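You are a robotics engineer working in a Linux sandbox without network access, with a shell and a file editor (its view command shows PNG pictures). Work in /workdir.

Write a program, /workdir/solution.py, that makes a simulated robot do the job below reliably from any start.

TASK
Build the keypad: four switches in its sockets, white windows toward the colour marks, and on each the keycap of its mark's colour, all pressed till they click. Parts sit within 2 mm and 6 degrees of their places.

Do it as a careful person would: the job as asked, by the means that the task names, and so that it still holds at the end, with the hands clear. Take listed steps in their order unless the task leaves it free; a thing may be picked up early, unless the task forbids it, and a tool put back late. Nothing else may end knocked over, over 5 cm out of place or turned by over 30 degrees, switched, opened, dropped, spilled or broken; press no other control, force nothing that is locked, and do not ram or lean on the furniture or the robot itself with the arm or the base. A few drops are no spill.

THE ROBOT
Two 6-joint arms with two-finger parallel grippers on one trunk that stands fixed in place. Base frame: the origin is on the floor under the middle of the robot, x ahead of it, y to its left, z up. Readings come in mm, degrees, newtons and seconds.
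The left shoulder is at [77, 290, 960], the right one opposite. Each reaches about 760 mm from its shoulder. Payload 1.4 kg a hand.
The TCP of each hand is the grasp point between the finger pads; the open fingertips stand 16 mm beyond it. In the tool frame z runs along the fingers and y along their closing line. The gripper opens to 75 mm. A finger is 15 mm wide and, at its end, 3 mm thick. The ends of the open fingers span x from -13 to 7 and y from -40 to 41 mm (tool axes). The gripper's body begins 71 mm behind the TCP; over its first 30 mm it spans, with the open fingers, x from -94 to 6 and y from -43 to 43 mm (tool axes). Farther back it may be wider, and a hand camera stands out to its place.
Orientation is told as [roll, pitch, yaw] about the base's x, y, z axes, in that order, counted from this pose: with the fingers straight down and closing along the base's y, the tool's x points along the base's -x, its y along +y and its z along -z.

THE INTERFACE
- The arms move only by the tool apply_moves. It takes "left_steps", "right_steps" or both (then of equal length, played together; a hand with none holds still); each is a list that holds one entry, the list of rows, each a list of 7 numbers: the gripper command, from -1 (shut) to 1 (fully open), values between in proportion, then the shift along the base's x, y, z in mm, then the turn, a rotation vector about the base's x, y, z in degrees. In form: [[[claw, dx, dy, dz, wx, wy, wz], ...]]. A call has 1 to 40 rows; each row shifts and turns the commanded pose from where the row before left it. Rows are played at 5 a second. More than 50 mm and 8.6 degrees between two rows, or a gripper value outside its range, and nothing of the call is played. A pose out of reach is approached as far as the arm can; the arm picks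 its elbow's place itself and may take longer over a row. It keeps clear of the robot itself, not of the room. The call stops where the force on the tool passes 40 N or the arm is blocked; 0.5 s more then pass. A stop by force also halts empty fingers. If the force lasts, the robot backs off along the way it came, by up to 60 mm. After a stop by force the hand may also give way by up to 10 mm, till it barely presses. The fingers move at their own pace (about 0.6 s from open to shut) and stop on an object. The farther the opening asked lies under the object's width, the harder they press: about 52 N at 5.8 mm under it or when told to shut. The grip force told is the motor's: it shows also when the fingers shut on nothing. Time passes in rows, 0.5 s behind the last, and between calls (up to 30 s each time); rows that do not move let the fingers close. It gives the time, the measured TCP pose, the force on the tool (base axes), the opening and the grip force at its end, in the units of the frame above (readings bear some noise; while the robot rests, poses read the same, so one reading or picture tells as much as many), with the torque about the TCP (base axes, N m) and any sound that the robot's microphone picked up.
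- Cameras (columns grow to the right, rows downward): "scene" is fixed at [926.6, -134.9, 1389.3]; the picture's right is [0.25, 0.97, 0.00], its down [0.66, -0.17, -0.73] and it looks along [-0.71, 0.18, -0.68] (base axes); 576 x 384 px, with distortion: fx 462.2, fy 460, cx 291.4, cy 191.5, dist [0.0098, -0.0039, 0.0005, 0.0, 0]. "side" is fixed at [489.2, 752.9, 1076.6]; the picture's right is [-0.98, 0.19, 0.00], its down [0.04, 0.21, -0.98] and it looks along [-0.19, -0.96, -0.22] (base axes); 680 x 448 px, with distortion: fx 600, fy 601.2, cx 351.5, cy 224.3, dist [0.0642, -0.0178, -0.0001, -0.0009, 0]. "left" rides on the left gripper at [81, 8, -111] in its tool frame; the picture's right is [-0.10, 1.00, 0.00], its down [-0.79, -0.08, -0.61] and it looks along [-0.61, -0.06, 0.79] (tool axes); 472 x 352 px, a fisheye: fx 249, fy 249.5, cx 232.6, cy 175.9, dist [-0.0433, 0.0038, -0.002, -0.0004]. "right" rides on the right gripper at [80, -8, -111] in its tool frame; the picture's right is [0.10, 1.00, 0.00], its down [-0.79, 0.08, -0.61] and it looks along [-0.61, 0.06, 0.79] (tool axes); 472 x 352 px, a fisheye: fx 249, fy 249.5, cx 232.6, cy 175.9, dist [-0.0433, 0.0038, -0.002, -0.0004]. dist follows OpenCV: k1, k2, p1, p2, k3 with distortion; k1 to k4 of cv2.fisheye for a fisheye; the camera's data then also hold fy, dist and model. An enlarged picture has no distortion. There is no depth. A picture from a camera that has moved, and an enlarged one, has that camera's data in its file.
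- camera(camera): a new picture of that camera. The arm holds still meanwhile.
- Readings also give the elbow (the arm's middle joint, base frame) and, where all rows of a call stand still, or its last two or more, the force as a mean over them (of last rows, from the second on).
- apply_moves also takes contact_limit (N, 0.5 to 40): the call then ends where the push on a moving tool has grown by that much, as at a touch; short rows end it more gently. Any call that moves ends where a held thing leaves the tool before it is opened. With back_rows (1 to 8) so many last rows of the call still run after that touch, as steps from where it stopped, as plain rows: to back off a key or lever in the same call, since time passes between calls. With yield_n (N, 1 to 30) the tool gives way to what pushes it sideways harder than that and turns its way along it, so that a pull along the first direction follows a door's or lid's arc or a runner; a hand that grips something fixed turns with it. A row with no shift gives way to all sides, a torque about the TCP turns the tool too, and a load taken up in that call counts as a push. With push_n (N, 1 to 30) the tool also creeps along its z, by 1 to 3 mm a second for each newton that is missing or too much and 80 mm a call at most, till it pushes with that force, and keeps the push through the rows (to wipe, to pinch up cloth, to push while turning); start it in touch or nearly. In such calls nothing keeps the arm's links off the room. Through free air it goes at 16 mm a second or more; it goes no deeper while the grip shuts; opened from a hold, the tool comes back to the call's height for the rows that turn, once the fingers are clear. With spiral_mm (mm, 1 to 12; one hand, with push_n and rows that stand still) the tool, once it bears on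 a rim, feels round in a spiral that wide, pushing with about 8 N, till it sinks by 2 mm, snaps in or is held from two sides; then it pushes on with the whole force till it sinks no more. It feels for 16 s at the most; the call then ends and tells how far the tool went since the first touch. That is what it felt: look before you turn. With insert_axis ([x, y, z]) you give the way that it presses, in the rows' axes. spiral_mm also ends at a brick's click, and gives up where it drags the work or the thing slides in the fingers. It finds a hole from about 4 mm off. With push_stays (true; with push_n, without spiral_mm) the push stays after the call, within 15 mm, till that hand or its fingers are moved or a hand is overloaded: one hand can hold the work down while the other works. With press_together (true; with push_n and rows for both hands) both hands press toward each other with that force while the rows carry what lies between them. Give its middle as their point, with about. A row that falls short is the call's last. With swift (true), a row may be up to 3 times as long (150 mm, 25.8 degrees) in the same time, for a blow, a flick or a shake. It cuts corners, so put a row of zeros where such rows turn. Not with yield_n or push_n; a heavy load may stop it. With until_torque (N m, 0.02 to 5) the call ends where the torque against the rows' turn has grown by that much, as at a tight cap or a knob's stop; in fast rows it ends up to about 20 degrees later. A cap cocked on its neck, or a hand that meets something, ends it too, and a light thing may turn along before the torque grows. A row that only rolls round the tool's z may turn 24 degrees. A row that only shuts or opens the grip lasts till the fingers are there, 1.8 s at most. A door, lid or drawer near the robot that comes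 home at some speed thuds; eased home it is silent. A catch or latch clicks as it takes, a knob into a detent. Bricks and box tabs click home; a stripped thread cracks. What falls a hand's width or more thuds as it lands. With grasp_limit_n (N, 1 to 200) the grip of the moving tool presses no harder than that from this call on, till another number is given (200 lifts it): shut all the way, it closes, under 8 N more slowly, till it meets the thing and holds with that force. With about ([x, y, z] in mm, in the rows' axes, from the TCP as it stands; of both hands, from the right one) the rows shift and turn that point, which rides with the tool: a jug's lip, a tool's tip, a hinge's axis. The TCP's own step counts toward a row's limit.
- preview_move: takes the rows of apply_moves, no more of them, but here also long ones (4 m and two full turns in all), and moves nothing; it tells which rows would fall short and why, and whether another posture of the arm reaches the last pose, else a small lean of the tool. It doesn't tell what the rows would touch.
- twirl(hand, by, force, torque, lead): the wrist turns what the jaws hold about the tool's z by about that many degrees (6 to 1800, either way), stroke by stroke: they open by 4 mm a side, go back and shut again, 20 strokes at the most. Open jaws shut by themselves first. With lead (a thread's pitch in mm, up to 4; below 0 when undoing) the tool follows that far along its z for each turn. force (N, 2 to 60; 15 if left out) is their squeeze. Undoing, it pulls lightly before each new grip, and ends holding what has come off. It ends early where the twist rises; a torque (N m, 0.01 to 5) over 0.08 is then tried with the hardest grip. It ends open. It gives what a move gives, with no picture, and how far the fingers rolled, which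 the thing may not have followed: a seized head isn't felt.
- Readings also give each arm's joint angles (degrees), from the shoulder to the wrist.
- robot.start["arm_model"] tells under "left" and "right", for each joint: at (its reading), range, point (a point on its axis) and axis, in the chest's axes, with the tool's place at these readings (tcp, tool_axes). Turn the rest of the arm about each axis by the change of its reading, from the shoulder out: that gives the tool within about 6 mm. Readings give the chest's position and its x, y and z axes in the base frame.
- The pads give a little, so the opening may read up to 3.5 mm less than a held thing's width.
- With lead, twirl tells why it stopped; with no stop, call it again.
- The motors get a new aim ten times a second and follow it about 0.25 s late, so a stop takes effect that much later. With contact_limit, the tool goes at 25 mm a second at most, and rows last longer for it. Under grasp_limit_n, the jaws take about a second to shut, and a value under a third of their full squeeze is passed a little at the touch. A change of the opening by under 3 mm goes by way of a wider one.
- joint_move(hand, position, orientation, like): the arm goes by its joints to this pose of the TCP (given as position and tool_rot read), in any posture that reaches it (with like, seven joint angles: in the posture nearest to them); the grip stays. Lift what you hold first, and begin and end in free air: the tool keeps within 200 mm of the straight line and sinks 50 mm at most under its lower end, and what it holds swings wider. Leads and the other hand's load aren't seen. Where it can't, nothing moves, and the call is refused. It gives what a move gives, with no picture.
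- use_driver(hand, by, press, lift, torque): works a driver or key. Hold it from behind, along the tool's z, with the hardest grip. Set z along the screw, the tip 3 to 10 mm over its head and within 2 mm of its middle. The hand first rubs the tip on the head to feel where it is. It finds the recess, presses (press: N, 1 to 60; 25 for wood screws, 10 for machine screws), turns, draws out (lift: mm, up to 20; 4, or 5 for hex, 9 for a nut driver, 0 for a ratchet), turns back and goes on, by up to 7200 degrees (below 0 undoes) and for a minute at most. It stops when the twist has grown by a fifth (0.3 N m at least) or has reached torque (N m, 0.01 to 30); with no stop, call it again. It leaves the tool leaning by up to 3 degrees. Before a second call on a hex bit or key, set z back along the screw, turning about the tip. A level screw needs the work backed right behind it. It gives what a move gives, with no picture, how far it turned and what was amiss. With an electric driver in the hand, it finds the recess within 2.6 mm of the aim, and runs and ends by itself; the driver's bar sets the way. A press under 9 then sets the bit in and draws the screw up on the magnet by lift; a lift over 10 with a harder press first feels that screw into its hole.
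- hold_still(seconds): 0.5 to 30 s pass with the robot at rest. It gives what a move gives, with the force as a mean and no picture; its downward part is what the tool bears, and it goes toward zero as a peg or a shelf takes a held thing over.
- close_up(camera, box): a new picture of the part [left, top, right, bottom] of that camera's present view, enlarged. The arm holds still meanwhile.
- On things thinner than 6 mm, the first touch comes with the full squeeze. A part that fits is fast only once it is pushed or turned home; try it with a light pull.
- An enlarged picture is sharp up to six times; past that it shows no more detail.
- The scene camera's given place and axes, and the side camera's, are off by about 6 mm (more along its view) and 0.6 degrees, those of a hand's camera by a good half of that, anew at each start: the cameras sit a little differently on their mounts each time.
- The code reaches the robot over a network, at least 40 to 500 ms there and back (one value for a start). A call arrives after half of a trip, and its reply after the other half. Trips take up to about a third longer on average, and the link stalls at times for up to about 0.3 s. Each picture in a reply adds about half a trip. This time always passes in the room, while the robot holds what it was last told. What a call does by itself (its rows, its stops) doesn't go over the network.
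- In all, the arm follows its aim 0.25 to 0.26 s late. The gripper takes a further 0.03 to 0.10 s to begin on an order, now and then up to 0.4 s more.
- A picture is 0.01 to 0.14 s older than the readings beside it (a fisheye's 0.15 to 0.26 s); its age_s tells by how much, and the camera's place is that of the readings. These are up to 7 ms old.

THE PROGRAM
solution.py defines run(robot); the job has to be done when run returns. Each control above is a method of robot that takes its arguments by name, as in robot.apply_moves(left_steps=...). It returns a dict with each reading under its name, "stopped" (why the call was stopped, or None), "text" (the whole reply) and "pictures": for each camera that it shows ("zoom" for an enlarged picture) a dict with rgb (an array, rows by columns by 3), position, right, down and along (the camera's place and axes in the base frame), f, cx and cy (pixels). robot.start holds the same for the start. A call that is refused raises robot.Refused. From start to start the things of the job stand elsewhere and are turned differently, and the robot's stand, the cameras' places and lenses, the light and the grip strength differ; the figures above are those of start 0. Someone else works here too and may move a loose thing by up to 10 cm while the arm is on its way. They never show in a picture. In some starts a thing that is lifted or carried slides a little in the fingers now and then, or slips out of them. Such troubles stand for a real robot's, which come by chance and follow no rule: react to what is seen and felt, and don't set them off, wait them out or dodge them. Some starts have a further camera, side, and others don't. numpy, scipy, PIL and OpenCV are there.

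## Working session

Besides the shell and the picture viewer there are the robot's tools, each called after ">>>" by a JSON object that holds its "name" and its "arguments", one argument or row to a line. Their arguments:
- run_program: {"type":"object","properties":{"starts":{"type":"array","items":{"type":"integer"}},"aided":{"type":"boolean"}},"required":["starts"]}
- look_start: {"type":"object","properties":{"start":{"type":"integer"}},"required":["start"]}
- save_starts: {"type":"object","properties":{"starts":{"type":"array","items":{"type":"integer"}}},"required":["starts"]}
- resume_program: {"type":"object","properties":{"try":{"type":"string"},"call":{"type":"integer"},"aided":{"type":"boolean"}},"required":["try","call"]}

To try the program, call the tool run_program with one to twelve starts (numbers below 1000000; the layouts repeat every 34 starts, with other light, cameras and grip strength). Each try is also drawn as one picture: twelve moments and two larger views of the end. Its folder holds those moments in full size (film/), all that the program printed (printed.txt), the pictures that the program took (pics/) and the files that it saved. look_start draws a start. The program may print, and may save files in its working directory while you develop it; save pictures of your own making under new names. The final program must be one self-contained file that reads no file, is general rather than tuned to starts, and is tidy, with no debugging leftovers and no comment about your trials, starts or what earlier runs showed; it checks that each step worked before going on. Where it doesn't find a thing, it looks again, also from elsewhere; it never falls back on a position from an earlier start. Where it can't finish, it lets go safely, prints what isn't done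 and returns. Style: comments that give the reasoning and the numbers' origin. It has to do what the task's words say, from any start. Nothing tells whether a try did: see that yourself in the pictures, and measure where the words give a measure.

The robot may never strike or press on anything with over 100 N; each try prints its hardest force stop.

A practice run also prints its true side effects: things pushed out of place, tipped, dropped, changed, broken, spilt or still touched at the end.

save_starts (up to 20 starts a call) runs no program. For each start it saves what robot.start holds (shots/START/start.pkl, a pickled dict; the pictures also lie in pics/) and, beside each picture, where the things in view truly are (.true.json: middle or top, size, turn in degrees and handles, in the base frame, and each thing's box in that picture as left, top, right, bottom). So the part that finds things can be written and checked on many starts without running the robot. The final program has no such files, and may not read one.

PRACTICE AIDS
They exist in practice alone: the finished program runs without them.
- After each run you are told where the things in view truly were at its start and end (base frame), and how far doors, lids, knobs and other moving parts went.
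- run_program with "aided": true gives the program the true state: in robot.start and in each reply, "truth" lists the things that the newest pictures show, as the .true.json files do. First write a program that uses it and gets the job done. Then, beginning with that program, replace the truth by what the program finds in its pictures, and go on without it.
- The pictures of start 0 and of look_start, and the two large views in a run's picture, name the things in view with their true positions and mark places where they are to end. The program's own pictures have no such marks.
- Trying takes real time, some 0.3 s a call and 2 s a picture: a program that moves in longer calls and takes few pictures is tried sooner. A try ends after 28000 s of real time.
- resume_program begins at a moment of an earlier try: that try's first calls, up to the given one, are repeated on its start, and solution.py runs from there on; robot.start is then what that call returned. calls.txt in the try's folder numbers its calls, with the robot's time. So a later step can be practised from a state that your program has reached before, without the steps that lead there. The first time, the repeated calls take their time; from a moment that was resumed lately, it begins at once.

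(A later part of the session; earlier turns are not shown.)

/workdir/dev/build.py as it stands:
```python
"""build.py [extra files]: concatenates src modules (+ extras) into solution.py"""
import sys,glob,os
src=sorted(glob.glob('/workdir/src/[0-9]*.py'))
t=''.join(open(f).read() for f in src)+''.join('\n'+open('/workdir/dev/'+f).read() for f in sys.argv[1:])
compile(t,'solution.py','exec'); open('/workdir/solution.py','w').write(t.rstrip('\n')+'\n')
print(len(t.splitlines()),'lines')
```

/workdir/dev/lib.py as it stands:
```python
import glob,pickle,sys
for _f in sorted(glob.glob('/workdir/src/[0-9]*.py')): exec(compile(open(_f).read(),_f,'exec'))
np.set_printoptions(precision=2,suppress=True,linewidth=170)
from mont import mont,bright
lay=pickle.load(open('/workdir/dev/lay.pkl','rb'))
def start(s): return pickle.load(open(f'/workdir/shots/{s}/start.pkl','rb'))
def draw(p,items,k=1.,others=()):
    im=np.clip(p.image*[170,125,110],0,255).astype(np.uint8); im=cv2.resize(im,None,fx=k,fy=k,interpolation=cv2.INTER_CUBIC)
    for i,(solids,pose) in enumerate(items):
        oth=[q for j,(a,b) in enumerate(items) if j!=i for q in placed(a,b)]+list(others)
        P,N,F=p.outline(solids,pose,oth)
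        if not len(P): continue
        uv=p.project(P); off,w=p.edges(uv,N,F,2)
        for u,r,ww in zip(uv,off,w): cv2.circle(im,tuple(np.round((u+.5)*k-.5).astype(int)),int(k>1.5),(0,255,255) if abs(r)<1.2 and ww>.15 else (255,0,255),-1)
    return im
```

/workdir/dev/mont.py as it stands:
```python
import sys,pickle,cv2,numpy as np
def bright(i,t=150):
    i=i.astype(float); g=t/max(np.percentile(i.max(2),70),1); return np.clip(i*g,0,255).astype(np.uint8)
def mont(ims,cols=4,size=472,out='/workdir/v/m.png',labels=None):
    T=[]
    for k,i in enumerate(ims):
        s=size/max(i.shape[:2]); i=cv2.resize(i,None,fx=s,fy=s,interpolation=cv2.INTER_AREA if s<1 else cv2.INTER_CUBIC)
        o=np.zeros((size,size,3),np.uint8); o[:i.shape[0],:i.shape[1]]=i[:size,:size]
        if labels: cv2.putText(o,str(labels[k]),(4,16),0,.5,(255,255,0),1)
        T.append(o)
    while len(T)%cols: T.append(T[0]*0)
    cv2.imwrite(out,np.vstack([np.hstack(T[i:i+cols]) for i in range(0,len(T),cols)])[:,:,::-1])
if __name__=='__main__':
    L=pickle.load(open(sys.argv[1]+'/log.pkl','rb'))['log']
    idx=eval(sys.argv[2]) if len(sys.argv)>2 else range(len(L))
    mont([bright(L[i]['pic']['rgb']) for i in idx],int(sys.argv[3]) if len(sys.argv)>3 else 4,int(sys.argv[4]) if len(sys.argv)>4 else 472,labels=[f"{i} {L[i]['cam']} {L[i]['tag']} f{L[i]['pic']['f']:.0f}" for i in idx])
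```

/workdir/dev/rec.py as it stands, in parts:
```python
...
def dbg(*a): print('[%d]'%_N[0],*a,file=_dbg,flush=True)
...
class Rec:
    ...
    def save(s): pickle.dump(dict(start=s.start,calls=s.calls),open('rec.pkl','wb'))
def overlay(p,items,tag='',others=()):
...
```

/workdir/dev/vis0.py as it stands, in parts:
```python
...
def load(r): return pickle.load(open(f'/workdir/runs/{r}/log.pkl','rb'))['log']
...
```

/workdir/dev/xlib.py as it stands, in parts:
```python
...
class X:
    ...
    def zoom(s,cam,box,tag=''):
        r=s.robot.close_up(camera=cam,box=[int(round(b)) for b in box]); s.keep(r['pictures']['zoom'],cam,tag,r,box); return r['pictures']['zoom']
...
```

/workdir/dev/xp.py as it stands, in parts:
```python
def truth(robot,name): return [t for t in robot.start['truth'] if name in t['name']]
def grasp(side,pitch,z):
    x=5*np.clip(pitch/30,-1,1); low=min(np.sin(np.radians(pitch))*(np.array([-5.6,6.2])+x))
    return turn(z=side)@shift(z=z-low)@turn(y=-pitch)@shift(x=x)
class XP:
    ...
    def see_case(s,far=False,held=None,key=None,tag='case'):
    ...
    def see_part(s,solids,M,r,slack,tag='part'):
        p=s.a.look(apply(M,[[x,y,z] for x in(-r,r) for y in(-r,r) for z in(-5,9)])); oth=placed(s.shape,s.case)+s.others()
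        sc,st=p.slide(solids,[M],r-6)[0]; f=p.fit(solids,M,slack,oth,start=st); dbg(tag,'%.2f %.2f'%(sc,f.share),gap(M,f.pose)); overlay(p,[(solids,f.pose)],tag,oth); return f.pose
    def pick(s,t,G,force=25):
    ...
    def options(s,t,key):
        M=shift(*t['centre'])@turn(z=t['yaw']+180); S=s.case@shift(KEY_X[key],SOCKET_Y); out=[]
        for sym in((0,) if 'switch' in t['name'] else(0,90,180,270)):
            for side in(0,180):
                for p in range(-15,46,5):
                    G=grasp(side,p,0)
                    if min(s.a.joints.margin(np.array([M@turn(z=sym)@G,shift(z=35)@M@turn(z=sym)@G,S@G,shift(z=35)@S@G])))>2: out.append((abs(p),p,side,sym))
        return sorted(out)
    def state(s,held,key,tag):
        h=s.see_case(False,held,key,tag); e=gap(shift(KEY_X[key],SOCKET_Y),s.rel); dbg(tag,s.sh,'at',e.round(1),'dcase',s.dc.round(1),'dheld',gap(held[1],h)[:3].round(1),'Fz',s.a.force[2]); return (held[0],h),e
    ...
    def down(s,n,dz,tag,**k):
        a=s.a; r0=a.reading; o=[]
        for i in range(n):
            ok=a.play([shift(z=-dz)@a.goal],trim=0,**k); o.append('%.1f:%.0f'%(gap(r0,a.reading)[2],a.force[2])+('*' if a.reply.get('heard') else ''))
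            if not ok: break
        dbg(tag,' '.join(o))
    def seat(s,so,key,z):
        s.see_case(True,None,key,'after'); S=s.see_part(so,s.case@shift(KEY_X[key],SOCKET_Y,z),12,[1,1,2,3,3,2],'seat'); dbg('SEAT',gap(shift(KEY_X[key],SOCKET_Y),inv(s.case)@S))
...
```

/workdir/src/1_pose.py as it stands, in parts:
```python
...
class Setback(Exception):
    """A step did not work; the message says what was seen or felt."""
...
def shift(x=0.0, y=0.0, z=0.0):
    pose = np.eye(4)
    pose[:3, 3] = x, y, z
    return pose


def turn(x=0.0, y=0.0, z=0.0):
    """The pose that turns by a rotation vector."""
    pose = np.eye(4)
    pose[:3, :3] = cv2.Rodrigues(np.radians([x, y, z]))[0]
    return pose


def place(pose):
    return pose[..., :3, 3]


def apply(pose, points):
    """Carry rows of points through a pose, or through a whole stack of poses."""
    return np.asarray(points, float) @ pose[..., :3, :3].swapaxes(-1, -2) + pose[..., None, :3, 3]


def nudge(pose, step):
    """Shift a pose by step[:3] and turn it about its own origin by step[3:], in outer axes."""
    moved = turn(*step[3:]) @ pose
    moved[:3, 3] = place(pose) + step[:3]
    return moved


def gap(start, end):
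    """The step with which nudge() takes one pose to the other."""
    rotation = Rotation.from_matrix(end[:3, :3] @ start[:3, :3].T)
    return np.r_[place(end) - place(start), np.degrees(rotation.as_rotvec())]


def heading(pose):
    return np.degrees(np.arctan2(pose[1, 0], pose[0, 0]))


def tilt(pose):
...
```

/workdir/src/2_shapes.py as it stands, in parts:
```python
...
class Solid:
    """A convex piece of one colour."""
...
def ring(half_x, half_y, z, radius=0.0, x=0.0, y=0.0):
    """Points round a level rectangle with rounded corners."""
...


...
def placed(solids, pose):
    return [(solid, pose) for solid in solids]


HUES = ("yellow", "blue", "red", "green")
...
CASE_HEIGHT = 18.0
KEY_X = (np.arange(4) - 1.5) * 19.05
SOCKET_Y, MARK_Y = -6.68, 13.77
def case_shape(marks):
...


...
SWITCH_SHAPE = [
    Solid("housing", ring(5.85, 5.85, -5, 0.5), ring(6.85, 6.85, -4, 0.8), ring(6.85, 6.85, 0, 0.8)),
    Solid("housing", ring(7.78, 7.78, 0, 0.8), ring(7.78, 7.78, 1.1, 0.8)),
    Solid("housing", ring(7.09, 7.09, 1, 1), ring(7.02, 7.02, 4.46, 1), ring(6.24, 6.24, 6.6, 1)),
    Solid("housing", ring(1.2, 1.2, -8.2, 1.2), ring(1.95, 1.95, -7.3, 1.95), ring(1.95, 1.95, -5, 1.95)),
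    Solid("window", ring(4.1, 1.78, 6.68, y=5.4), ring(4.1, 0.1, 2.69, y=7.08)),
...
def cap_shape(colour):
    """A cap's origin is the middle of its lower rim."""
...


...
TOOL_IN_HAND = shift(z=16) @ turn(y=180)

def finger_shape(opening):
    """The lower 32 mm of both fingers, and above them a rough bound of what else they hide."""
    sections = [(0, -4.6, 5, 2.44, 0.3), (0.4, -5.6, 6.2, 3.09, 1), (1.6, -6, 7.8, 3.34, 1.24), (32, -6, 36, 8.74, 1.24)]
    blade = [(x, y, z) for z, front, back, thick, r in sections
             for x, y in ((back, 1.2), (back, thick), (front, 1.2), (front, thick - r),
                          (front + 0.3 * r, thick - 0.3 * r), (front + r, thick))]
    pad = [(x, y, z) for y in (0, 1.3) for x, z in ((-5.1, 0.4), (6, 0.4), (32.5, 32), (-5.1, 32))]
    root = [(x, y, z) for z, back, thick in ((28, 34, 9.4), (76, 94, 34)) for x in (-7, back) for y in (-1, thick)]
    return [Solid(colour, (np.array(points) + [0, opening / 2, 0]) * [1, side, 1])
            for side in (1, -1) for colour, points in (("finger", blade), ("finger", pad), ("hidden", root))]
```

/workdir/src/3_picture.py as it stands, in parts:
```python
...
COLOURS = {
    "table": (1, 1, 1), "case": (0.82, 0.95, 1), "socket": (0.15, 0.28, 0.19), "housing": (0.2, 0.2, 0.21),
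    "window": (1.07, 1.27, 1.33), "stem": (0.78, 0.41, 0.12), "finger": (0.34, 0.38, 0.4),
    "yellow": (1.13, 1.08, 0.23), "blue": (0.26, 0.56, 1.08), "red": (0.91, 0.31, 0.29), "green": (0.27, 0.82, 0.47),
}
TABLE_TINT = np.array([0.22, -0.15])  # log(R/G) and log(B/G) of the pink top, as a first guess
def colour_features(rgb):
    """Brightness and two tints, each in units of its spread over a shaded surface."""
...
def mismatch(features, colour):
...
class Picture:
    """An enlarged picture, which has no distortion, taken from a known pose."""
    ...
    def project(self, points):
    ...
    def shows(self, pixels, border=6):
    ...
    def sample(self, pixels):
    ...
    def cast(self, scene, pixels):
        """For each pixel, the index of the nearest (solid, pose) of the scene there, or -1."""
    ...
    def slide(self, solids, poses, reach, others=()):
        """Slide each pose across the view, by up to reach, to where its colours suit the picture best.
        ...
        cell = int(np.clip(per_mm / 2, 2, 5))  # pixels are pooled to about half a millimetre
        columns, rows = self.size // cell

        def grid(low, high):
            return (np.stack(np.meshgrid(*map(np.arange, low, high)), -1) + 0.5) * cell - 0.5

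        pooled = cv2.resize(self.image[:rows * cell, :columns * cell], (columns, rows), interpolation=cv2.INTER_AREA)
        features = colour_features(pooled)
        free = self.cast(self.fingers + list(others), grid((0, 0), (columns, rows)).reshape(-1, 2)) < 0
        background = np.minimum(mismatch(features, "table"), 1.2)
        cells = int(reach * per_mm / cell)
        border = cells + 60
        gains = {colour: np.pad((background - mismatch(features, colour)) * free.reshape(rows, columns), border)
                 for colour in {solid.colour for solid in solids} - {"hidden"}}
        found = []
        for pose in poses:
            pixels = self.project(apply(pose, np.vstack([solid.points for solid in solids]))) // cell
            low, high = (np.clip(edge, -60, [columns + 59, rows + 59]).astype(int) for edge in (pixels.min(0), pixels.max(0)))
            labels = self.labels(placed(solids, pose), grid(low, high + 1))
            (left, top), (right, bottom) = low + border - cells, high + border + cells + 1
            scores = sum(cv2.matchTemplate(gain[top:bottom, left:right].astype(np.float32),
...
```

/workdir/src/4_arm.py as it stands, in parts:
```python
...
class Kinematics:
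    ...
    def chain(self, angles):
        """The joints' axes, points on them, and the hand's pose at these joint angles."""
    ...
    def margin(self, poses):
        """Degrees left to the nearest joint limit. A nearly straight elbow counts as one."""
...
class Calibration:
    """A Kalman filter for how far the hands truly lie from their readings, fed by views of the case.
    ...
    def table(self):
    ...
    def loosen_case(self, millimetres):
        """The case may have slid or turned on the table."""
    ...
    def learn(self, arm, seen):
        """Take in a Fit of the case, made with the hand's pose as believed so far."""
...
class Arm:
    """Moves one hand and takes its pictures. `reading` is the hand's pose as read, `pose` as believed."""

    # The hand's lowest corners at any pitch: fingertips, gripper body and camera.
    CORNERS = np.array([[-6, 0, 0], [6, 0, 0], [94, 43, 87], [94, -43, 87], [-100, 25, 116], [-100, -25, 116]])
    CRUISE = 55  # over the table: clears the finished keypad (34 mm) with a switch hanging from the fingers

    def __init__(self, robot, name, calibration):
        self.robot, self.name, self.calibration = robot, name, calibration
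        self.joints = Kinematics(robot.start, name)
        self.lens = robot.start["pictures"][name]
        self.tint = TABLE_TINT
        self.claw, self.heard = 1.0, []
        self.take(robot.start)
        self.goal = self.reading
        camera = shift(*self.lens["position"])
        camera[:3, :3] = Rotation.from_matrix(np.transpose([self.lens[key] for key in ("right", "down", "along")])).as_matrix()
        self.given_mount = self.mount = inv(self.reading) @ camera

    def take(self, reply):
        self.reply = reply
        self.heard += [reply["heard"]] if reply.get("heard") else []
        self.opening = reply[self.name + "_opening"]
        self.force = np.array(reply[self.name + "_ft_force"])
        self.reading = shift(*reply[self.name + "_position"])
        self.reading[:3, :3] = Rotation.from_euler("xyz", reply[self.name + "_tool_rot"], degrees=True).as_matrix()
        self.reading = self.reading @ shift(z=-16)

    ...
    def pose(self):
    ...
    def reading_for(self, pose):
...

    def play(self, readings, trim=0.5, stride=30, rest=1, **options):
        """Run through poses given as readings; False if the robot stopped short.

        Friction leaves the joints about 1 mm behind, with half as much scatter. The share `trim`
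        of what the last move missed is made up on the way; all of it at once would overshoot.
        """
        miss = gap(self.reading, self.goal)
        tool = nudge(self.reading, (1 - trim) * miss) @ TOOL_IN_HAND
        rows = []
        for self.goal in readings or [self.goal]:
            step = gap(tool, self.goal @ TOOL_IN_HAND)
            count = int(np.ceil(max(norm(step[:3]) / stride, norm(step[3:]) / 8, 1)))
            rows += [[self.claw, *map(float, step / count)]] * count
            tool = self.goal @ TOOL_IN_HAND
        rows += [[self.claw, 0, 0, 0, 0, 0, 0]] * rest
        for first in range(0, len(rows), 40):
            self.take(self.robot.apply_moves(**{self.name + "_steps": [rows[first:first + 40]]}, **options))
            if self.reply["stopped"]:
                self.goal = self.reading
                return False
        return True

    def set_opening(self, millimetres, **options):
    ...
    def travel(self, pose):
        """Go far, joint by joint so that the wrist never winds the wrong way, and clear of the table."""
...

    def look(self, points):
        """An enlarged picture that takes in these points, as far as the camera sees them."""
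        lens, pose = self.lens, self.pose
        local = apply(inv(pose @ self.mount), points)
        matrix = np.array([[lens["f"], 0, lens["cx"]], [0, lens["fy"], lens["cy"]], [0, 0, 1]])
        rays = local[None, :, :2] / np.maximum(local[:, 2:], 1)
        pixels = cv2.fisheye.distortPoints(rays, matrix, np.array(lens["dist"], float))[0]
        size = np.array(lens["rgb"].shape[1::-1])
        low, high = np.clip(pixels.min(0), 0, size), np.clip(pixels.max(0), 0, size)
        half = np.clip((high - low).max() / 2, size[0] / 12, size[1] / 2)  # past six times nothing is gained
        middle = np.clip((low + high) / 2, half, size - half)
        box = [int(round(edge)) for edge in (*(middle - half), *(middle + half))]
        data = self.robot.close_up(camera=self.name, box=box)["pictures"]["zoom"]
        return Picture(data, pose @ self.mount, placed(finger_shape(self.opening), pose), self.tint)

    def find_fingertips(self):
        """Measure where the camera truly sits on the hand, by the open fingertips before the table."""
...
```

```bash
cd /workdir/runs/012_start9; cut -c1-150 dbg.txt | sed 's/  */ /g'; cd ../../dev; python3 -c "
from mont import *
import glob
fs=sorted(glob.glob('../runs/011_start9/o*.jpg')); pick=[f for f in fs if int(f.split('/o')[1][:3]) in (75,122,144,191,211,235)]+sorted(glob.glob('../runs/011_start9/pics/*.png'))[-2:]
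mont([cv2.imread(f)[:,:,::-1] for f in pick],4,472,labels=[f.split('/')[-1] for f in pick])"
```

```text
[16] 12 2 mean [ 0. -0.2 0.8] sd [0.51, 0.31, 0.65]
[28] 12 4 mean [-0.1 -0.1 0.2] sd [0.53, 0.3, 0.73]
[40] 12 12 mean [-0.1 -0.4 1. ] sd [0.82, 0.63, 0.96]
[52] 6 3 mean [-0.5 -0.4 0.4] sd [0.44, 0.52, 0.26]
[64] 20 7 mean [ 0.1 -0.3 -0.1] sd [0.62, 0.26, 0.39]
[78] 12 2 mean [-0.1 0.2 0.5] sd [0.49, 0.31, 0.31]
[90] 12 4 mean [-0.1 0.1 0.6] sd [0.41, 0.56, 0.37]
[102] 12 12 mean [0.2 0.5 0.3] sd [0.74, 0.53, 0.46]
[114] 6 3 mean [0.2 0.2 0.1] sd [0.23, 0.72, 0.55]
[126] 20 7 mean [ 0.5 -0.2 0.3] sd [0.33, 0.27, 0.5]
[140] 12 2 mean [ 0.6 0.2 -0.1] sd [0.27, 0.45, 0.67]
[152] 12 4 mean [ 0.6 0.5 -1.2] sd [0.42, 0.38, 0.66]
[164] 12 12 mean [ 0.8 0.7 -0.5] sd [0.5, 0.39, 0.8]
[176] 6 3 mean [ 1.1 0.5 -1.1] sd [0.34, 0.35, 0.79]
[188] 20 7 mean [ 0.8 0.5 -1.6] sd [0.39, 0.35, 0.76]
```

View /workdir/v/m.png

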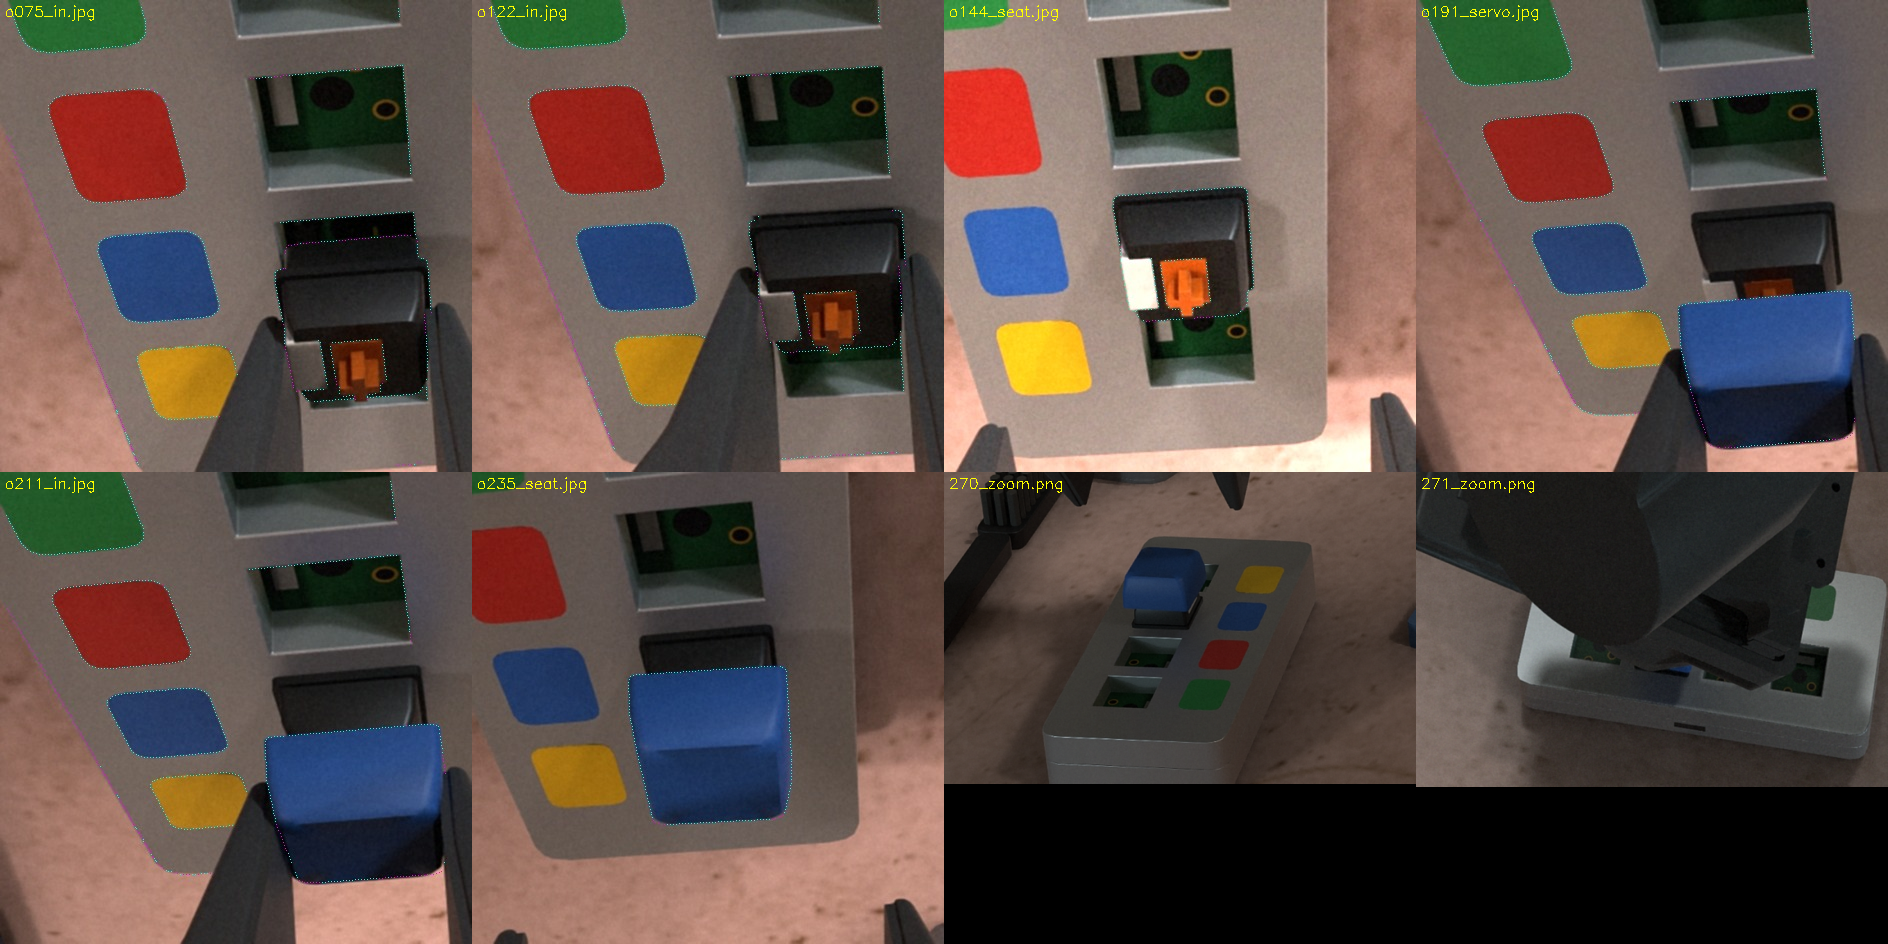

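```bash
cd /workdir/dev; cat > e9.py <<'E'
def stroke(x,held,key,e,to,gain,off=(0,0)):
    a=x.a; d=np.r_[-gain*(e[:2]-off),to-e[2],-.7*e[3:]]; P=a.pose@held[1]; R=x.case[:3,:3]
    a.play([a.reading_for(nudge(P,np.r_[R@d[:3],R@d[3:]])@inv(held[1]))],trim=1,stride=3,rest=3); return x.state(held,key,'s')
def main(robot):
    x=XP(robot,'left'); a=x.a; key=1; K=shift(KEY_X[key],SOCKET_Y)
    t=min([t for t in truth(robot,'key switch') if x.options(t,key)],key=lambda t:x.options(t,key)[0]); o=x.options(t,key)[-1]; dbg(o)
    held=x.pick(t,grasp(o[2],o[1],-2.3))
    a.travel(x.case@K@shift(z=26)@inv(held[1])); held=(held[0],x.see_case(True,held,key)); e=gap(K,x.rel)
    for to,g in((17,1),(9,.6),(-2,.4)): held,e=stroke(x,held,key,e,to,g)
    for i in range(4):
        if e[2]<3.5: break
        a.play([shift(z=14)@a.goal],trim=0,stride=6); e[2]=11; held,e=stroke(x,held,key,e,-2,.6)
    a.set_opening(22); a.play([shift(z=24)@a.goal],trim=0,stride=6); x.seat(SWITCH_SHAPE,key,1)
    a.set_opening(0); G=grasp(o[2],15,0); a.travel(x.case@K@shift(z=25)@G)
    x.down(8,3,'press'); a.play([shift(z=26)@a.goal],trim=0,stride=6); a.set_opening(40); x.seat(SWITCH_SHAPE,key,0); x.fixed=[(SWITCH_SHAPE,K)]
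    t=truth(robot,'blue keycap')[0]; o=x.options(t,key)[0]; dbg(o); t=dict(t,yaw=t['yaw']+o[3])
    held=x.pick(t,grasp(o[2],o[1],1.5))
    a.travel(x.case@K@shift(z=32)@inv(held[1])); held=(held[0],x.see_case(True,held,key)); e=gap(K,x.rel)
    for off in((1.5,0),(0,1.5),(-2.5,0),(0,-2.5),(3.5,0),(0,3.5)):
        dbg('OFF',off)
        for to,g in((15,1),(3,.5)): held,e=stroke(x,held,key,e,to,g,off)
        a.play([shift(z=22)@a.goal],trim=0,stride=6,rest=3); held,e=x.state(held,key,'up')
    # put-downs of switches
    a.travel(shift(380,170,x.cal.table+20)@turn(z=-20)@turn(y=-30)); a.set_opening(30)
    for t,p in zip(truth(robot,'key switch')[1:],(40,-10,20)):
        M=shift(*t['centre'])@turn(z=t['yaw']+180); o=[(abs(q-p),q,s) for s in(0,90,180,270) for q in range(-25,46,5) if min(a.joints.margin(np.array([M@grasp(s,q,0),shift(z=35)@M@grasp(s,q,0)])))>2]
        if not o: continue
        _,q,s=min(o); dbg('relay',q,s); so,H=x.pick(t,grasp(s,q,-2)); P=a.pose@H; D=shift(*place(P)[:2],x.cal.table+8.2)@turn(z=heading(P))
        z0=place(a.pose@H)[2]; a.play([a.reading_for(shift(z=5)@D@inv(H))],trim=1,stride=5,rest=2); x.down(5,2,'put'); dbg('z',place(a.pose@H)[2]-x.cal.table-8.2)
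        a.set_opening(27); a.play([shift(z=25)@a.goal],trim=0,stride=6); x.see_part(so,D,15,[3,3,2,3,3,3],'after')
E
python3 build.py rec.py xp.py e9.py
```

```text
731 lines
```

>>> {"name": "run_program", "arguments": {
  "starts": [9],
  "aided": true
}}

```text
start 9: the program ran to its end; ended at 314 s after 245 calls; force stops 0; side effects: none; picture: runs/013_start9/film.png
truly, at the start (base frame, mm): keypad case middle [516.0, 49.0, 759.0], turned -80.0 degrees; key switch middle [342.0, -21.0, 759.0], turned -36.0 degrees; key switch middle [394.0, -129.0, 759.0], turned 85.0 degrees; key switch middle [392.0, -72.0, 759.0], turned -38.0 degrees; key switch middle [395.0, -21.0, 759.0], turned -58.0 degrees; green keycap middle [349.0, -63.0, 755.0], turned 3.0 degrees; red keycap middle [347.0, 104.0, 755.0], turned 94.0 degrees; blue keycap middle [538.0, -72.0, 755.0], turned -117.0 degrees; yellow keycap middle [359.0, 61.0, 755.0], turned 27.0 degrees; switch holder middle [453.0, -55.0, 754.0], turned -90.0 degrees; red circuit board middle [615.0, 130.0, 753.0], turned -90.0 degrees; parts tray middle [612.0, -105.0, 758.0], turned -90.0 degrees; antistatic brush middle [598.0, 26.0, 758.0], turned -82.0 degrees; heat key middle [687.0, -84.0, 770.0], slid to -0.0 (shut 0.0, open 2.0)
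truly, at the end (base frame, mm): keypad case middle [360.0, 164.0, 759.0], turned -21.0 degrees; key switch middle [372.0, 167.0, 769.0], turned -21.0 degrees; key switch middle [395.0, -131.0, 759.0], turned 85.0 degrees; key switch middle [392.0, -71.0, 759.0], turned -39.0 degrees; key switch middle [395.0, -22.0, 759.0], turned -58.0 degrees; green keycap middle [349.0, -63.0, 755.0], turned 3.0 degrees; red keycap middle [347.0, 104.0, 755.0], turned 94.0 degrees; blue keycap middle [372.0, 167.0, 779.0], turned -111.0 degrees; yellow keycap middle [359.0, 61.0, 755.0], turned 27.0 degrees; switch holder middle [453.0, -55.0, 754.0], turned -90.0 degrees; antistatic brush middle [598.0, 26.0, 758.0], turned -82.0 degrees; parts tray middle [612.0, -105.0, 758.0], turned -90.0 degrees; red circuit board middle [615.0, 130.0, 753.0], turned -90.0 degrees; heat key middle [687.0, -84.0, 770.0], slid to -0.0 (shut 0.0, open 2.0); top pedestal drawer middle [573.0, 90.0, 503.0], slid to 0.0 (shut 0.0, open 455.0); screen warmer middle [763.0, 0.0, 761.0], turned -90.0 degrees
truly, parts that move: heat key slides from 0 (shut) to 2 (open) mm: -0 at the start, -0 to -0 on the way, -0 at the end; top pedestal drawer slides from 0 (shut) to 455 (open) mm: 0 at the start, 0 to 0 on the way, 0 at the end
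```

```bash
cd /workdir/runs/013_start9; cut -c1-150 dbg.txt | sed 's/  */ /g' | grep -v "part 0\|held 0\|grasp miss"
```

```text
[6] fingers True [-0.12 -1.43 2.13 -0.04 -0.2 0.44]
[15] (45, 45, 180, 0)
[28] opening 14.4 24.2 F [0.5 1.3 0.1]
[29] in hand [ 0.64 0.07 0.3 0.38 -1.08 0.12] vs plan [ 0.53 0.04 0.67 0.31 -0.98 -0.28] 14.4
[31] in hand [ 1.16 0.04 -0.58 0.16 -1.52 0.21] vs plan [ 1.04 0.01 -0.21 0.1 -1.42 -0.19] 14.4
[36] s 0.95 0.77 at [-1.7 1. 17.8 0.6 -0.2 0. ] dcase [0. 0.3 0.2] dheld [-0. 0.1 0. ] Fz 1.4
[38] s 0.94 0.76 at [-1.3 1.1 9.4 0.4 -0.5 -0.4] dcase [ 0.5 0.6 -0.1] dheld [-0.1 -0. 0. ] Fz 1.7
[40] s 0.92 0.64 at [-1.6 0.2 3.4 0.5 0.8 -0.1] dcase [-0.8 -1.2 -1.1] dheld [ 0.1 -0. -0.1] Fz 7.3
[44] seat 0.46 0.92 [-0.06 0.01 0.29 -0.01 -0.49 0.24]
[44] SEAT [ 0.02 0.06 1.29 -0.48 0.09 0.24]
[53] HEARD snap
[55] press -3.0:-0 -5.8:0 -8.4:1 -9.6:1 -12.3:1 -14.0:5* -14.8:8 -15.3:11
[59] seat 0.37 0.98 [-0.02 0.03 0.26 0.29 -0.95 0.17]
[59] SEAT [ 0.03 0.01 0.26 -0.98 -0.12 0.18]
[59] (30, 30, 180, 90)
[77] opening 17.0 22.0 F [ 2.6 -2.2 1.1]
[78] in hand [-0.01 0.25 0.1 0.43 0.01 0.09] vs plan [ 0.08 0. 0.13 0.59 -0.19 0.36] 17.0
[80] in hand [ 0.06 0.26 -0.04 0.23 -0.31 0.22] vs plan [ 0.15 0.02 -0.01 0.39 -0.51 0.5 ] 17.0
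[83] OFF (1.5, 0)
[85] s 0.86 0.84 at [-0.4 0.1 17.7 0. 0.2 -0.7] dcase [-0.2 0.8 -0.7] dheld [ 0.1 0. -0.1] Fz 0.8
[86] HEARD snap
[87] s 0.92 0.71 at [-0.7 0.2 6.6 -0.1 0.2 -0.3] dcase [-0.5 -0.4 -1.1] dheld [-0. -0.1 -0.3] Fz 5.5
[89] up 0.02 0.84 at [ 2.4 0.5 20.2 0.5 -0.4 -0.1] dcase [-1.5 0.1 -0.3] dheld [0. 0.1 0.1] Fz -2.8
[89] OFF (0, 1.5)
[91] s 0.02 0.65 at [ 1.2 1.4 14.3 -0.2 -0.6 -0.4] dcase [-0.9 -0.3 -0.1] dheld [ 0. -0.1 -0.3] Fz -3.1
[93] s 0.84 0.72 at [-0.8 0.2 6.5 -0.1 0.4 -0.3] dcase [-0.5 0.9 1.6] dheld [0. 0.1 0.1] Fz 3.1
[95] up 0.17 0.99 at [-1.2 -0.2 24.5 0.6 0.5 -1.4] dcase [-0.8 0.1 -0.2] dheld [ 0.1 0. -0.1] Fz -4.1
[95] OFF (-2.5, 0)
[97] s 0.10 0.88 at [-2.6 0.2 17.5 0.1 0.8 -1.3] dcase [ 0.7 -0.9 -0.4] dheld [-0. -0.1 -0. ] Fz -1.1
[99] s 0.93 0.69 at [-0.9 0.2 6.4 -0.5 0.1 0. ] dcase [-0.3 -1.8 -0. ] dheld [-0. 0.1 0. ] Fz 5.4
[101] up 0.09 0.96 at [-1.5 0.3 23. -0.5 0.1 -1.5] dcase [-1.1 0.6 -0. ] dheld [ 0. -0.1 -0.1] Fz -3.8
[101] OFF (0, -2.5)
[103] s 0.01 0.84 at [ 0.3 -3.3 17.8 -0.5 0.2 -0.4] dcase [-0.5 -0.5 -0.2] dheld [ 0. -0. 0.1] Fz -1.2
[105] s 0.88 0.77 at [-0.7 0.2 6.5 -0.2 0.5 0. ] dcase [1.9 1.3 0.1] dheld [0. 0. 0.1] Fz 3.9
[107] up 0.09 0.95 at [-0.1 -0. 21.7 0.4 0.3 -1.4] dcase [ 0. 0.2 -0.2] dheld [ 0. -0. -0.] Fz -4.2
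[107] OFF (3.5, 0)
[109] s 0.10 0.66 at [ 6.2 -0.2 17.6 0.1 -0.4 -0.2] dcase [ 0.6 -1.8 -0.8] dheld [-0.1 0.1 0.1] Fz -3.4
[111] s 0.33 0.78 at [ 4.1 0.1 6.7 0. 2.1 -0.2] dcase [-0.2 0.2 1.2] dheld [ 0.1 -0. 0.2] Fz 3.9
[113] up 0.09 0.89 at [ 2.5 0.1 22.7 0.1 2.1 -1.4] dcase [0.5 1.4 0.1] dheld [-0. -0. 0.] Fz -3.1
[113] OFF (0, 3.5)
[115] s 0.01 0.89 at [ 0.4 3.3 17.3 -0.2 1. -0.1] dcase [-0.6 0.3 -0. ] dheld [-0.1 0.1 0.3] Fz -1.9
[117] s 0.84 0.64 at [-0.7 0.2 6.6 -0.2 0.6 -0.2] dcase [-3.2 0.2 -0.2] dheld [ 0. -0. -0.4] Fz 3.4
[119] up 0.09 0.96 at [-1. 0.4 21.5 -0.3 0.5 -1.4] dcase [-0.6 -0.4 0.4] dheld [ 0. 0. -0.] Fz -2.9
[126] relay 40 0
[151] opening 14.4 24.8 F [ 0.9 -0.5 0.2]
[152] in hand [ 0.79 1.5 0.76 2.22 -0.46 -1.92] vs plan [ 0.79 -0.01 -0.14 1.83 -0.49 -2.01] 14.4
[154] in hand [ 1.05 1.49 0.29 2.6 -0.76 -1.67] vs plan [ 1.05 -0.02 -0.61 2.21 -0.79 -1.77] 14.4
[160] put -2.7:1 -4.8:0 -6.4:2 -8.3:2 -8.6:2
[160] z -0.9875025784577467
[163] after 0.52 0.83 [ 0.88 0.22 0.61 -0.23 -0.63 0.03]
[163] relay -10 90
[192] opening 14.4 24.6 F [-2.1 2.9 1.5]
[193] in hand [ 0.44 0.96 -0.6 -2.51 -2.72 -0.69] vs plan [ 0.57 0.05 -2.83 -2.9 -2.62 -0.75] 14.4
[195] in hand [ 0.36 0.97 -0.49 -2.43 -2.74 -0.61] vs plan [ 0.5 0.06 -2.72 -2.82 -2.64 -0.68] 14.4
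[201] put -2.2:1 -3.6:1 -5.7:0 -7.6:1 -8.3:2
[201] z -1.5969293227180508
[204] after 0.70 0.91 [ 0.82 1.06 0.32 -1.33 -0.44 -0.58]
[204] relay 20 90
[233] opening 14.4 24.2 F [-2.5 1. -0.1]
[234] in hand [-0.16 0.24 0.2 0.37 0.22 0.07] vs plan [-0.17 0.11 0.17 0.45 0.23 0.12] 14.4
[236] in hand [-0.41 0.26 0.52 0.35 0.44 0.03] vs plan [-0.42 0.12 0.49 0.43 0.45 0.08] 14.4
[242] put -2.2:2 -4.3:1 -5.2:1 -8.0:1 -8.9:4
[242] z -1.0552731869466463
[245] after 0.76 0.92 [-0.55 0.04 -0.2 -0.03 -0.95 -0.19]
```

```bash
cd /workdir/src; python3 - <<'E'
t=open('4_arm.py').read()
a=t.index('    def play(');b=t.index('    def look(')
t=t[:a]+'''    def play(self, readings, stride=30, rest=1, **options):
        """Run through poses, given as readings and counted from the present one."""
        rows, tool = [], self.reading @ TOOL_IN_HAND
        for reading in readings:
            step = gap(tool, reading @ TOOL_IN_HAND)
            count = int(np.ceil(max(norm(step[:3]) / stride, norm(step[3:]) / 8, 1)))
            rows += [[self.claw, *map(float, step / count)]] * count
            tool = reading @ TOOL_IN_HAND
        rows += [[self.claw, 0, 0, 0, 0, 0, 0]] * rest
        for first in range(0, len(rows), 40):
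            self.take(self.robot.apply_moves(**{self.name + "_steps": [rows[first:first + 40]]}, **options))
            if self.reply["stopped"]:
                raise Setback(f"the {self.name} arm stopped: {self.reply['stopped']}")

    def set_opening(self, millimetres):
        self.claw = min(1.0, millimetres / 37.5 - 1)
        self.play([], rest=3 if millimetres else 6, grasp_limit_n=self.GRIP)

    def stroke(self, pose):
        """A short, slow, straight move, and time to come to rest for a picture.

        The joints stick and slip: a stroke ends about 0.5 mm off by chance, and trimming
        that by tiny steps makes it worse. So corrections are only made along with a stroke.
        """
        self.play([self.reading_for(pose)], stride=3, rest=3)

    def rise(self, millimetres, stride=6, rest=1):
        """Shift the aim straight up or down. In touch, each mm of it presses with about 1 N."""
        self.play([shift(z=millimetres) @ self.reading], stride, rest)

    def travel(self, pose):
        """Go up, across and down. The hand turns as its joints do, so the wrist never winds the wrong way."""
        floor = self.calibration.table + self.CRUISE
        ends = np.array([self.reading_for(shift(z=max(0, floor - self.lowest(end))) @ end) for end in (self.pose, pose)])
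        first, last = self.joints.angles(ends)
        path = []
        for angles in np.linspace(first, last, int(abs(last - first).max() / 6) + 3)[1:-1]:
            while self.lowest(self.joints.chain(angles)[2]) < self.lowest(ends).min() - 2:
                angles += [0, -0.3, 0, 0.3 * (angles[3] < 85), 0, 0]  # raise the shoulder, keep the hand's lean
            path.append(self.joints.chain(angles)[2])
        # A straight line stays over the table, where a part that slips out can be had again.
        straight = np.array(path)
        place(straight)[:] = np.linspace(*place(ends), len(path) + 2)[1:-1]
        if self.joints.margin(straight).min() > 0 and self.lowest(straight).min() > self.lowest(ends).min() - 5:
            path = list(straight)
        self.play([ends[0], *path, ends[1]], stride=20)
        goal = self.reading_for(pose)
        self.play([goal], stride=6, rest=3)
        if norm(place(goal) - place(self.reading)) > 8:
            raise Setback(f"the {self.name} arm fell short of where it was sent")

    def park(self):
        self.travel(shift(290, 320 * self.joints.side, self.calibration.table + 210))

    def lowest(self, poses):
        return apply(poses, self.CORNERS)[..., 2].min(-1)

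    def strain(self, poses):
        """A cost that grows near the joints' limits, and is infinite past them or at the robot's own stand."""
        margin = self.joints.margin(poses)
        fit = (margin > 2) & (apply(poses, self.CORNERS)[..., 0].min(-1) > 150)
        return np.where(fit, np.maximum(0, 12 - margin) / 4, np.inf)

    def viewpoint(self, target, distance, swing=0):
        """The easiest pose with the target in full view, from about that far and from that far round; or None."""
        bearing = np.degrees(np.arctan2(*(target - self.joints.foot)[1::-1]))
        choices = np.array(list(product(range(-90, 91, 15), range(-5, 41, 5), (1, 1.15, 1.3, 1.6, 2))))
        sight = np.array([0.34, 0, -0.94])  # 20 degrees off the fingers' line; they hide what lies past 32
        poses = np.array([shift(*target) @ turn(z=bearing + yaw) @ turn(y=-pitch)
                          @ shift(*-place(self.mount) - sight * distance * far) for yaw, pitch, far in choices])
        yaw, pitch, far = choices.T
        costs = self.strain(poses) + ((yaw - swing) / 30) ** 2 + ((pitch - 5) / 20) ** 2 + 6 * (far - 1)
        costs[self.lowest(poses) < self.calibration.table + self.CRUISE - 5] = np.inf
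        return poses[costs.argmin()] if np.isfinite(costs.min()) else None

'''+t[b:]
t=t.replace("        self.goal = self.reading\n","")
t=t.replace('''        self.heard += [reply["heard"]] if reply.get("heard") else []\n''','''        self.clicks += any(word in str(reply.get("heard")) for word in ("snap", "click"))\n''')
t=t.replace("self.claw, self.heard = 1.0, []","self.claw, self.clicks = 1.0, 0")
t=t.replace("hanging from the fingers\n","hanging from the fingers\n    GRIP = 25    # newtons: half the full squeeze, and more than it takes to push a part home\n")
t=t.replace("CRUISE = 55 ","CRUISE = 50 ")
open('4_arm.py','w').write(t)

t=open('3_picture.py').read()
t=t.replace('''        free = self.cast(self.fingers + list(others), grid((0, 0), (columns, rows)).reshape(-1, 2)) < 0
        background = np.minimum(mismatch(features, "table"), 1.2)
''','''        behind = self.labels(self.fingers + list(others), grid((0, 0), (columns, rows)))
        free = ~np.isin(behind, ("finger", "hidden"))
        background = np.minimum(mismatch(features, "table"), 1.2)
        for colour in set(np.unique(behind[free])) - {"table"}:
            background = np.where(behind == colour, np.minimum(background, mismatch(features, colour)), background)
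''').replace("* free.reshape(rows, columns), border)","* free, border)")
open('3_picture.py','w').write(t)

t=open('2_shapes.py').read()
t=t.replace("def finger_shape","def finger_shape")
t+='''
@dataclass(eq=False)
class Kind:
    """A sort of part. Heights are those of its origin, or counted from it."""
    name: str
    colours: tuple  # by which it is spotted
    solids: list
    width: float    # between the fingers
    tips: float     # how low the fingertips reach on it when it is upright
    middle: float   # where they take it when it is not
    seat: float     # height over the case's top when home
    rim: float      # the same when it has missed and stands on top
    rests: tuple    # tilts at which it can lie on the table
    releases: tuple  # tilts at which it may be let go on the way to righting it
    sides: tuple    # headings at which it looks different

    def __post_init__(self):
        self.points = np.vstack([solid.points for solid in self.solids])

    def resting(self, x, y, z, rotation):
        """Its pose when it lies at (x, y), turned so, on a surface at height z."""
        return shift(x, y, z - apply(rotation, self.points)[:, 2].min()) @ rotation


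SWITCH = Kind("switch", ("housing", "stem"), SWITCH_SHAPE, width=15.6, tips=-1.8, middle=0.5, seat=0, rim=5,
              rests=(0, 35, 78, 103, 142, 180), releases=(0, 35, 78, 103), sides=(0, 90, 180, 270))
CAPS = {hue: Kind(hue + " keycap", (hue,), cap_shape(hue), width=18, tips=1.6, middle=5, seat=6.5, rim=10.3,
                  rests=(0, 93, 180), releases=(0, 40, 105), sides=(0,)) for hue in HUES}


@dataclass(eq=False)
class Part:
    kind: Kind
    pose: np.ndarray

'''
open('2_shapes.py','w').write(t)
E
cat > 5_bench.py <<'E'

# ------------------------------------------------------------------------------------ bench

def disc(radius, hole=-1):
    """A kernel that averages over a disc or a ring; radii in cells."""
    distance = np.hypot(*np.mgrid[-int(radius):int(radius) + 1, -int(radius):int(radius) + 1])
    kernel = ((distance <= radius) & (distance > hole)).astype(np.float32)
    return kernel / kernel.sum()


class Bench:
    """What is known to lie on the table, and a map of where it is bare."""

    CORNER, CELL, CELLS = np.array([140, -340]), 2, (320, 400)  # the map spans all that the arms reach

    def __init__(self, calibration):
        self.calibration = calibration
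        self.case, self.marks, self.case_solids = None, None, []
        self.seated = []  # parts that are home, with poses in the case's frame
        self.loose = []
        self.footholds = []  # places where something has lain: the table is convex, so it spans them
        self.grid = self.CORNER + self.CELL * np.moveaxis(np.indices(self.CELLS), 0, -1)
        self.bare, self.clutter = np.zeros((2, *self.CELLS), bool)

    def cells(self, points):
        index = np.round((points[..., :2] - self.CORNER) / self.CELL).astype(int)
        return tuple(np.moveaxis(np.clip(index, 0, np.array(self.CELLS) - 1), -1, 0))

    def on_case(self, points, margin=0):
        local = (points[..., :2] - place(self.case)[:2]) @ self.case[:2, :2]
        return (abs(local) < np.array([50, 24]) + margin).all(-1)

    def keypad(self):
        """The case with all that is home in it, as solids in the case's frame."""
        return self.case_solids + [Solid(solid.colour, apply(part.pose, solid.points))
                                   for part in self.seated for solid in part.kind.solids]

    def scene(self, without=None):
        things = [] if self.case is None else placed(self.keypad(), self.case)
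        return things + [pair for part in self.loose if part is not without for pair in placed(part.kind.solids, part.pose)]

    def from_above(self, picture, height):
        """The picture laid out on the map at a height over the table: pixels, colours, and what is in view."""
        points = np.dstack([self.grid, np.full(self.CELLS, self.calibration.table + height)])
        pixels = picture.project(points)
        sight = place(picture.pose) - points
        visible = picture.shows(pixels, 1) & (sight[..., 2] > 0.35 * norm(sight, axis=-1))  # not too grazing
        visible[visible] = picture.cast(picture.fingers, pixels[visible]) < 0
        visible = cv2.erode(visible.astype(np.uint8), np.ones((3, 3))) > 0
        return pixels, colour_features(picture.sample(np.clip(pixels, -9, 2000))), visible

    @staticmethod
    def classify(features, visible):
        names = np.array([name for name in COLOURS if name not in ("socket", "finger")])
        misfits = np.array([mismatch(features, name) for name in names])
        return np.where(visible & (misfits.min(0) < 1.3), names[misfits.argmin(0)], "")

    def chart(self, picture):
        """Note where the picture shows bare table, and where things that are not part of the job."""
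        pixels, features, visible = self.from_above(picture, 0)
        bare = visible & (norm(features[..., 1:], axis=-1) < 0.75) & (features[..., 0] > -2.6)  # its tint, even in shadow
        bare = cv2.morphologyEx(bare.astype(np.uint8), cv2.MORPH_CLOSE, np.ones((3, 3))) > 0  # specks are no obstacles
        known = np.zeros(self.CELLS, np.uint8)
        known[visible] = picture.cast(self.scene(), pixels[visible]) >= 0
        known = cv2.dilate(known, np.ones((5, 5))) > 0
        self.bare |= bare
        self.clutter = (self.clutter | visible & ~known) & ~self.bare
        return bare, visible

    def heights(self, without):
        """A map of how high things stand. Other things' heights aren't known; 14 mm is a middling guess."""
        heights = 14.0 * self.clutter
        heights[self.on_case(self.grid, 1)] = CASE_HEIGHT
        for part in [Part(part.kind, self.case @ part.pose) for part in self.seated] + self.loose:
            if part is not without:
                near = norm(self.grid - place(part.pose)[:2], axis=-1) < 0.65 * part.kind.width
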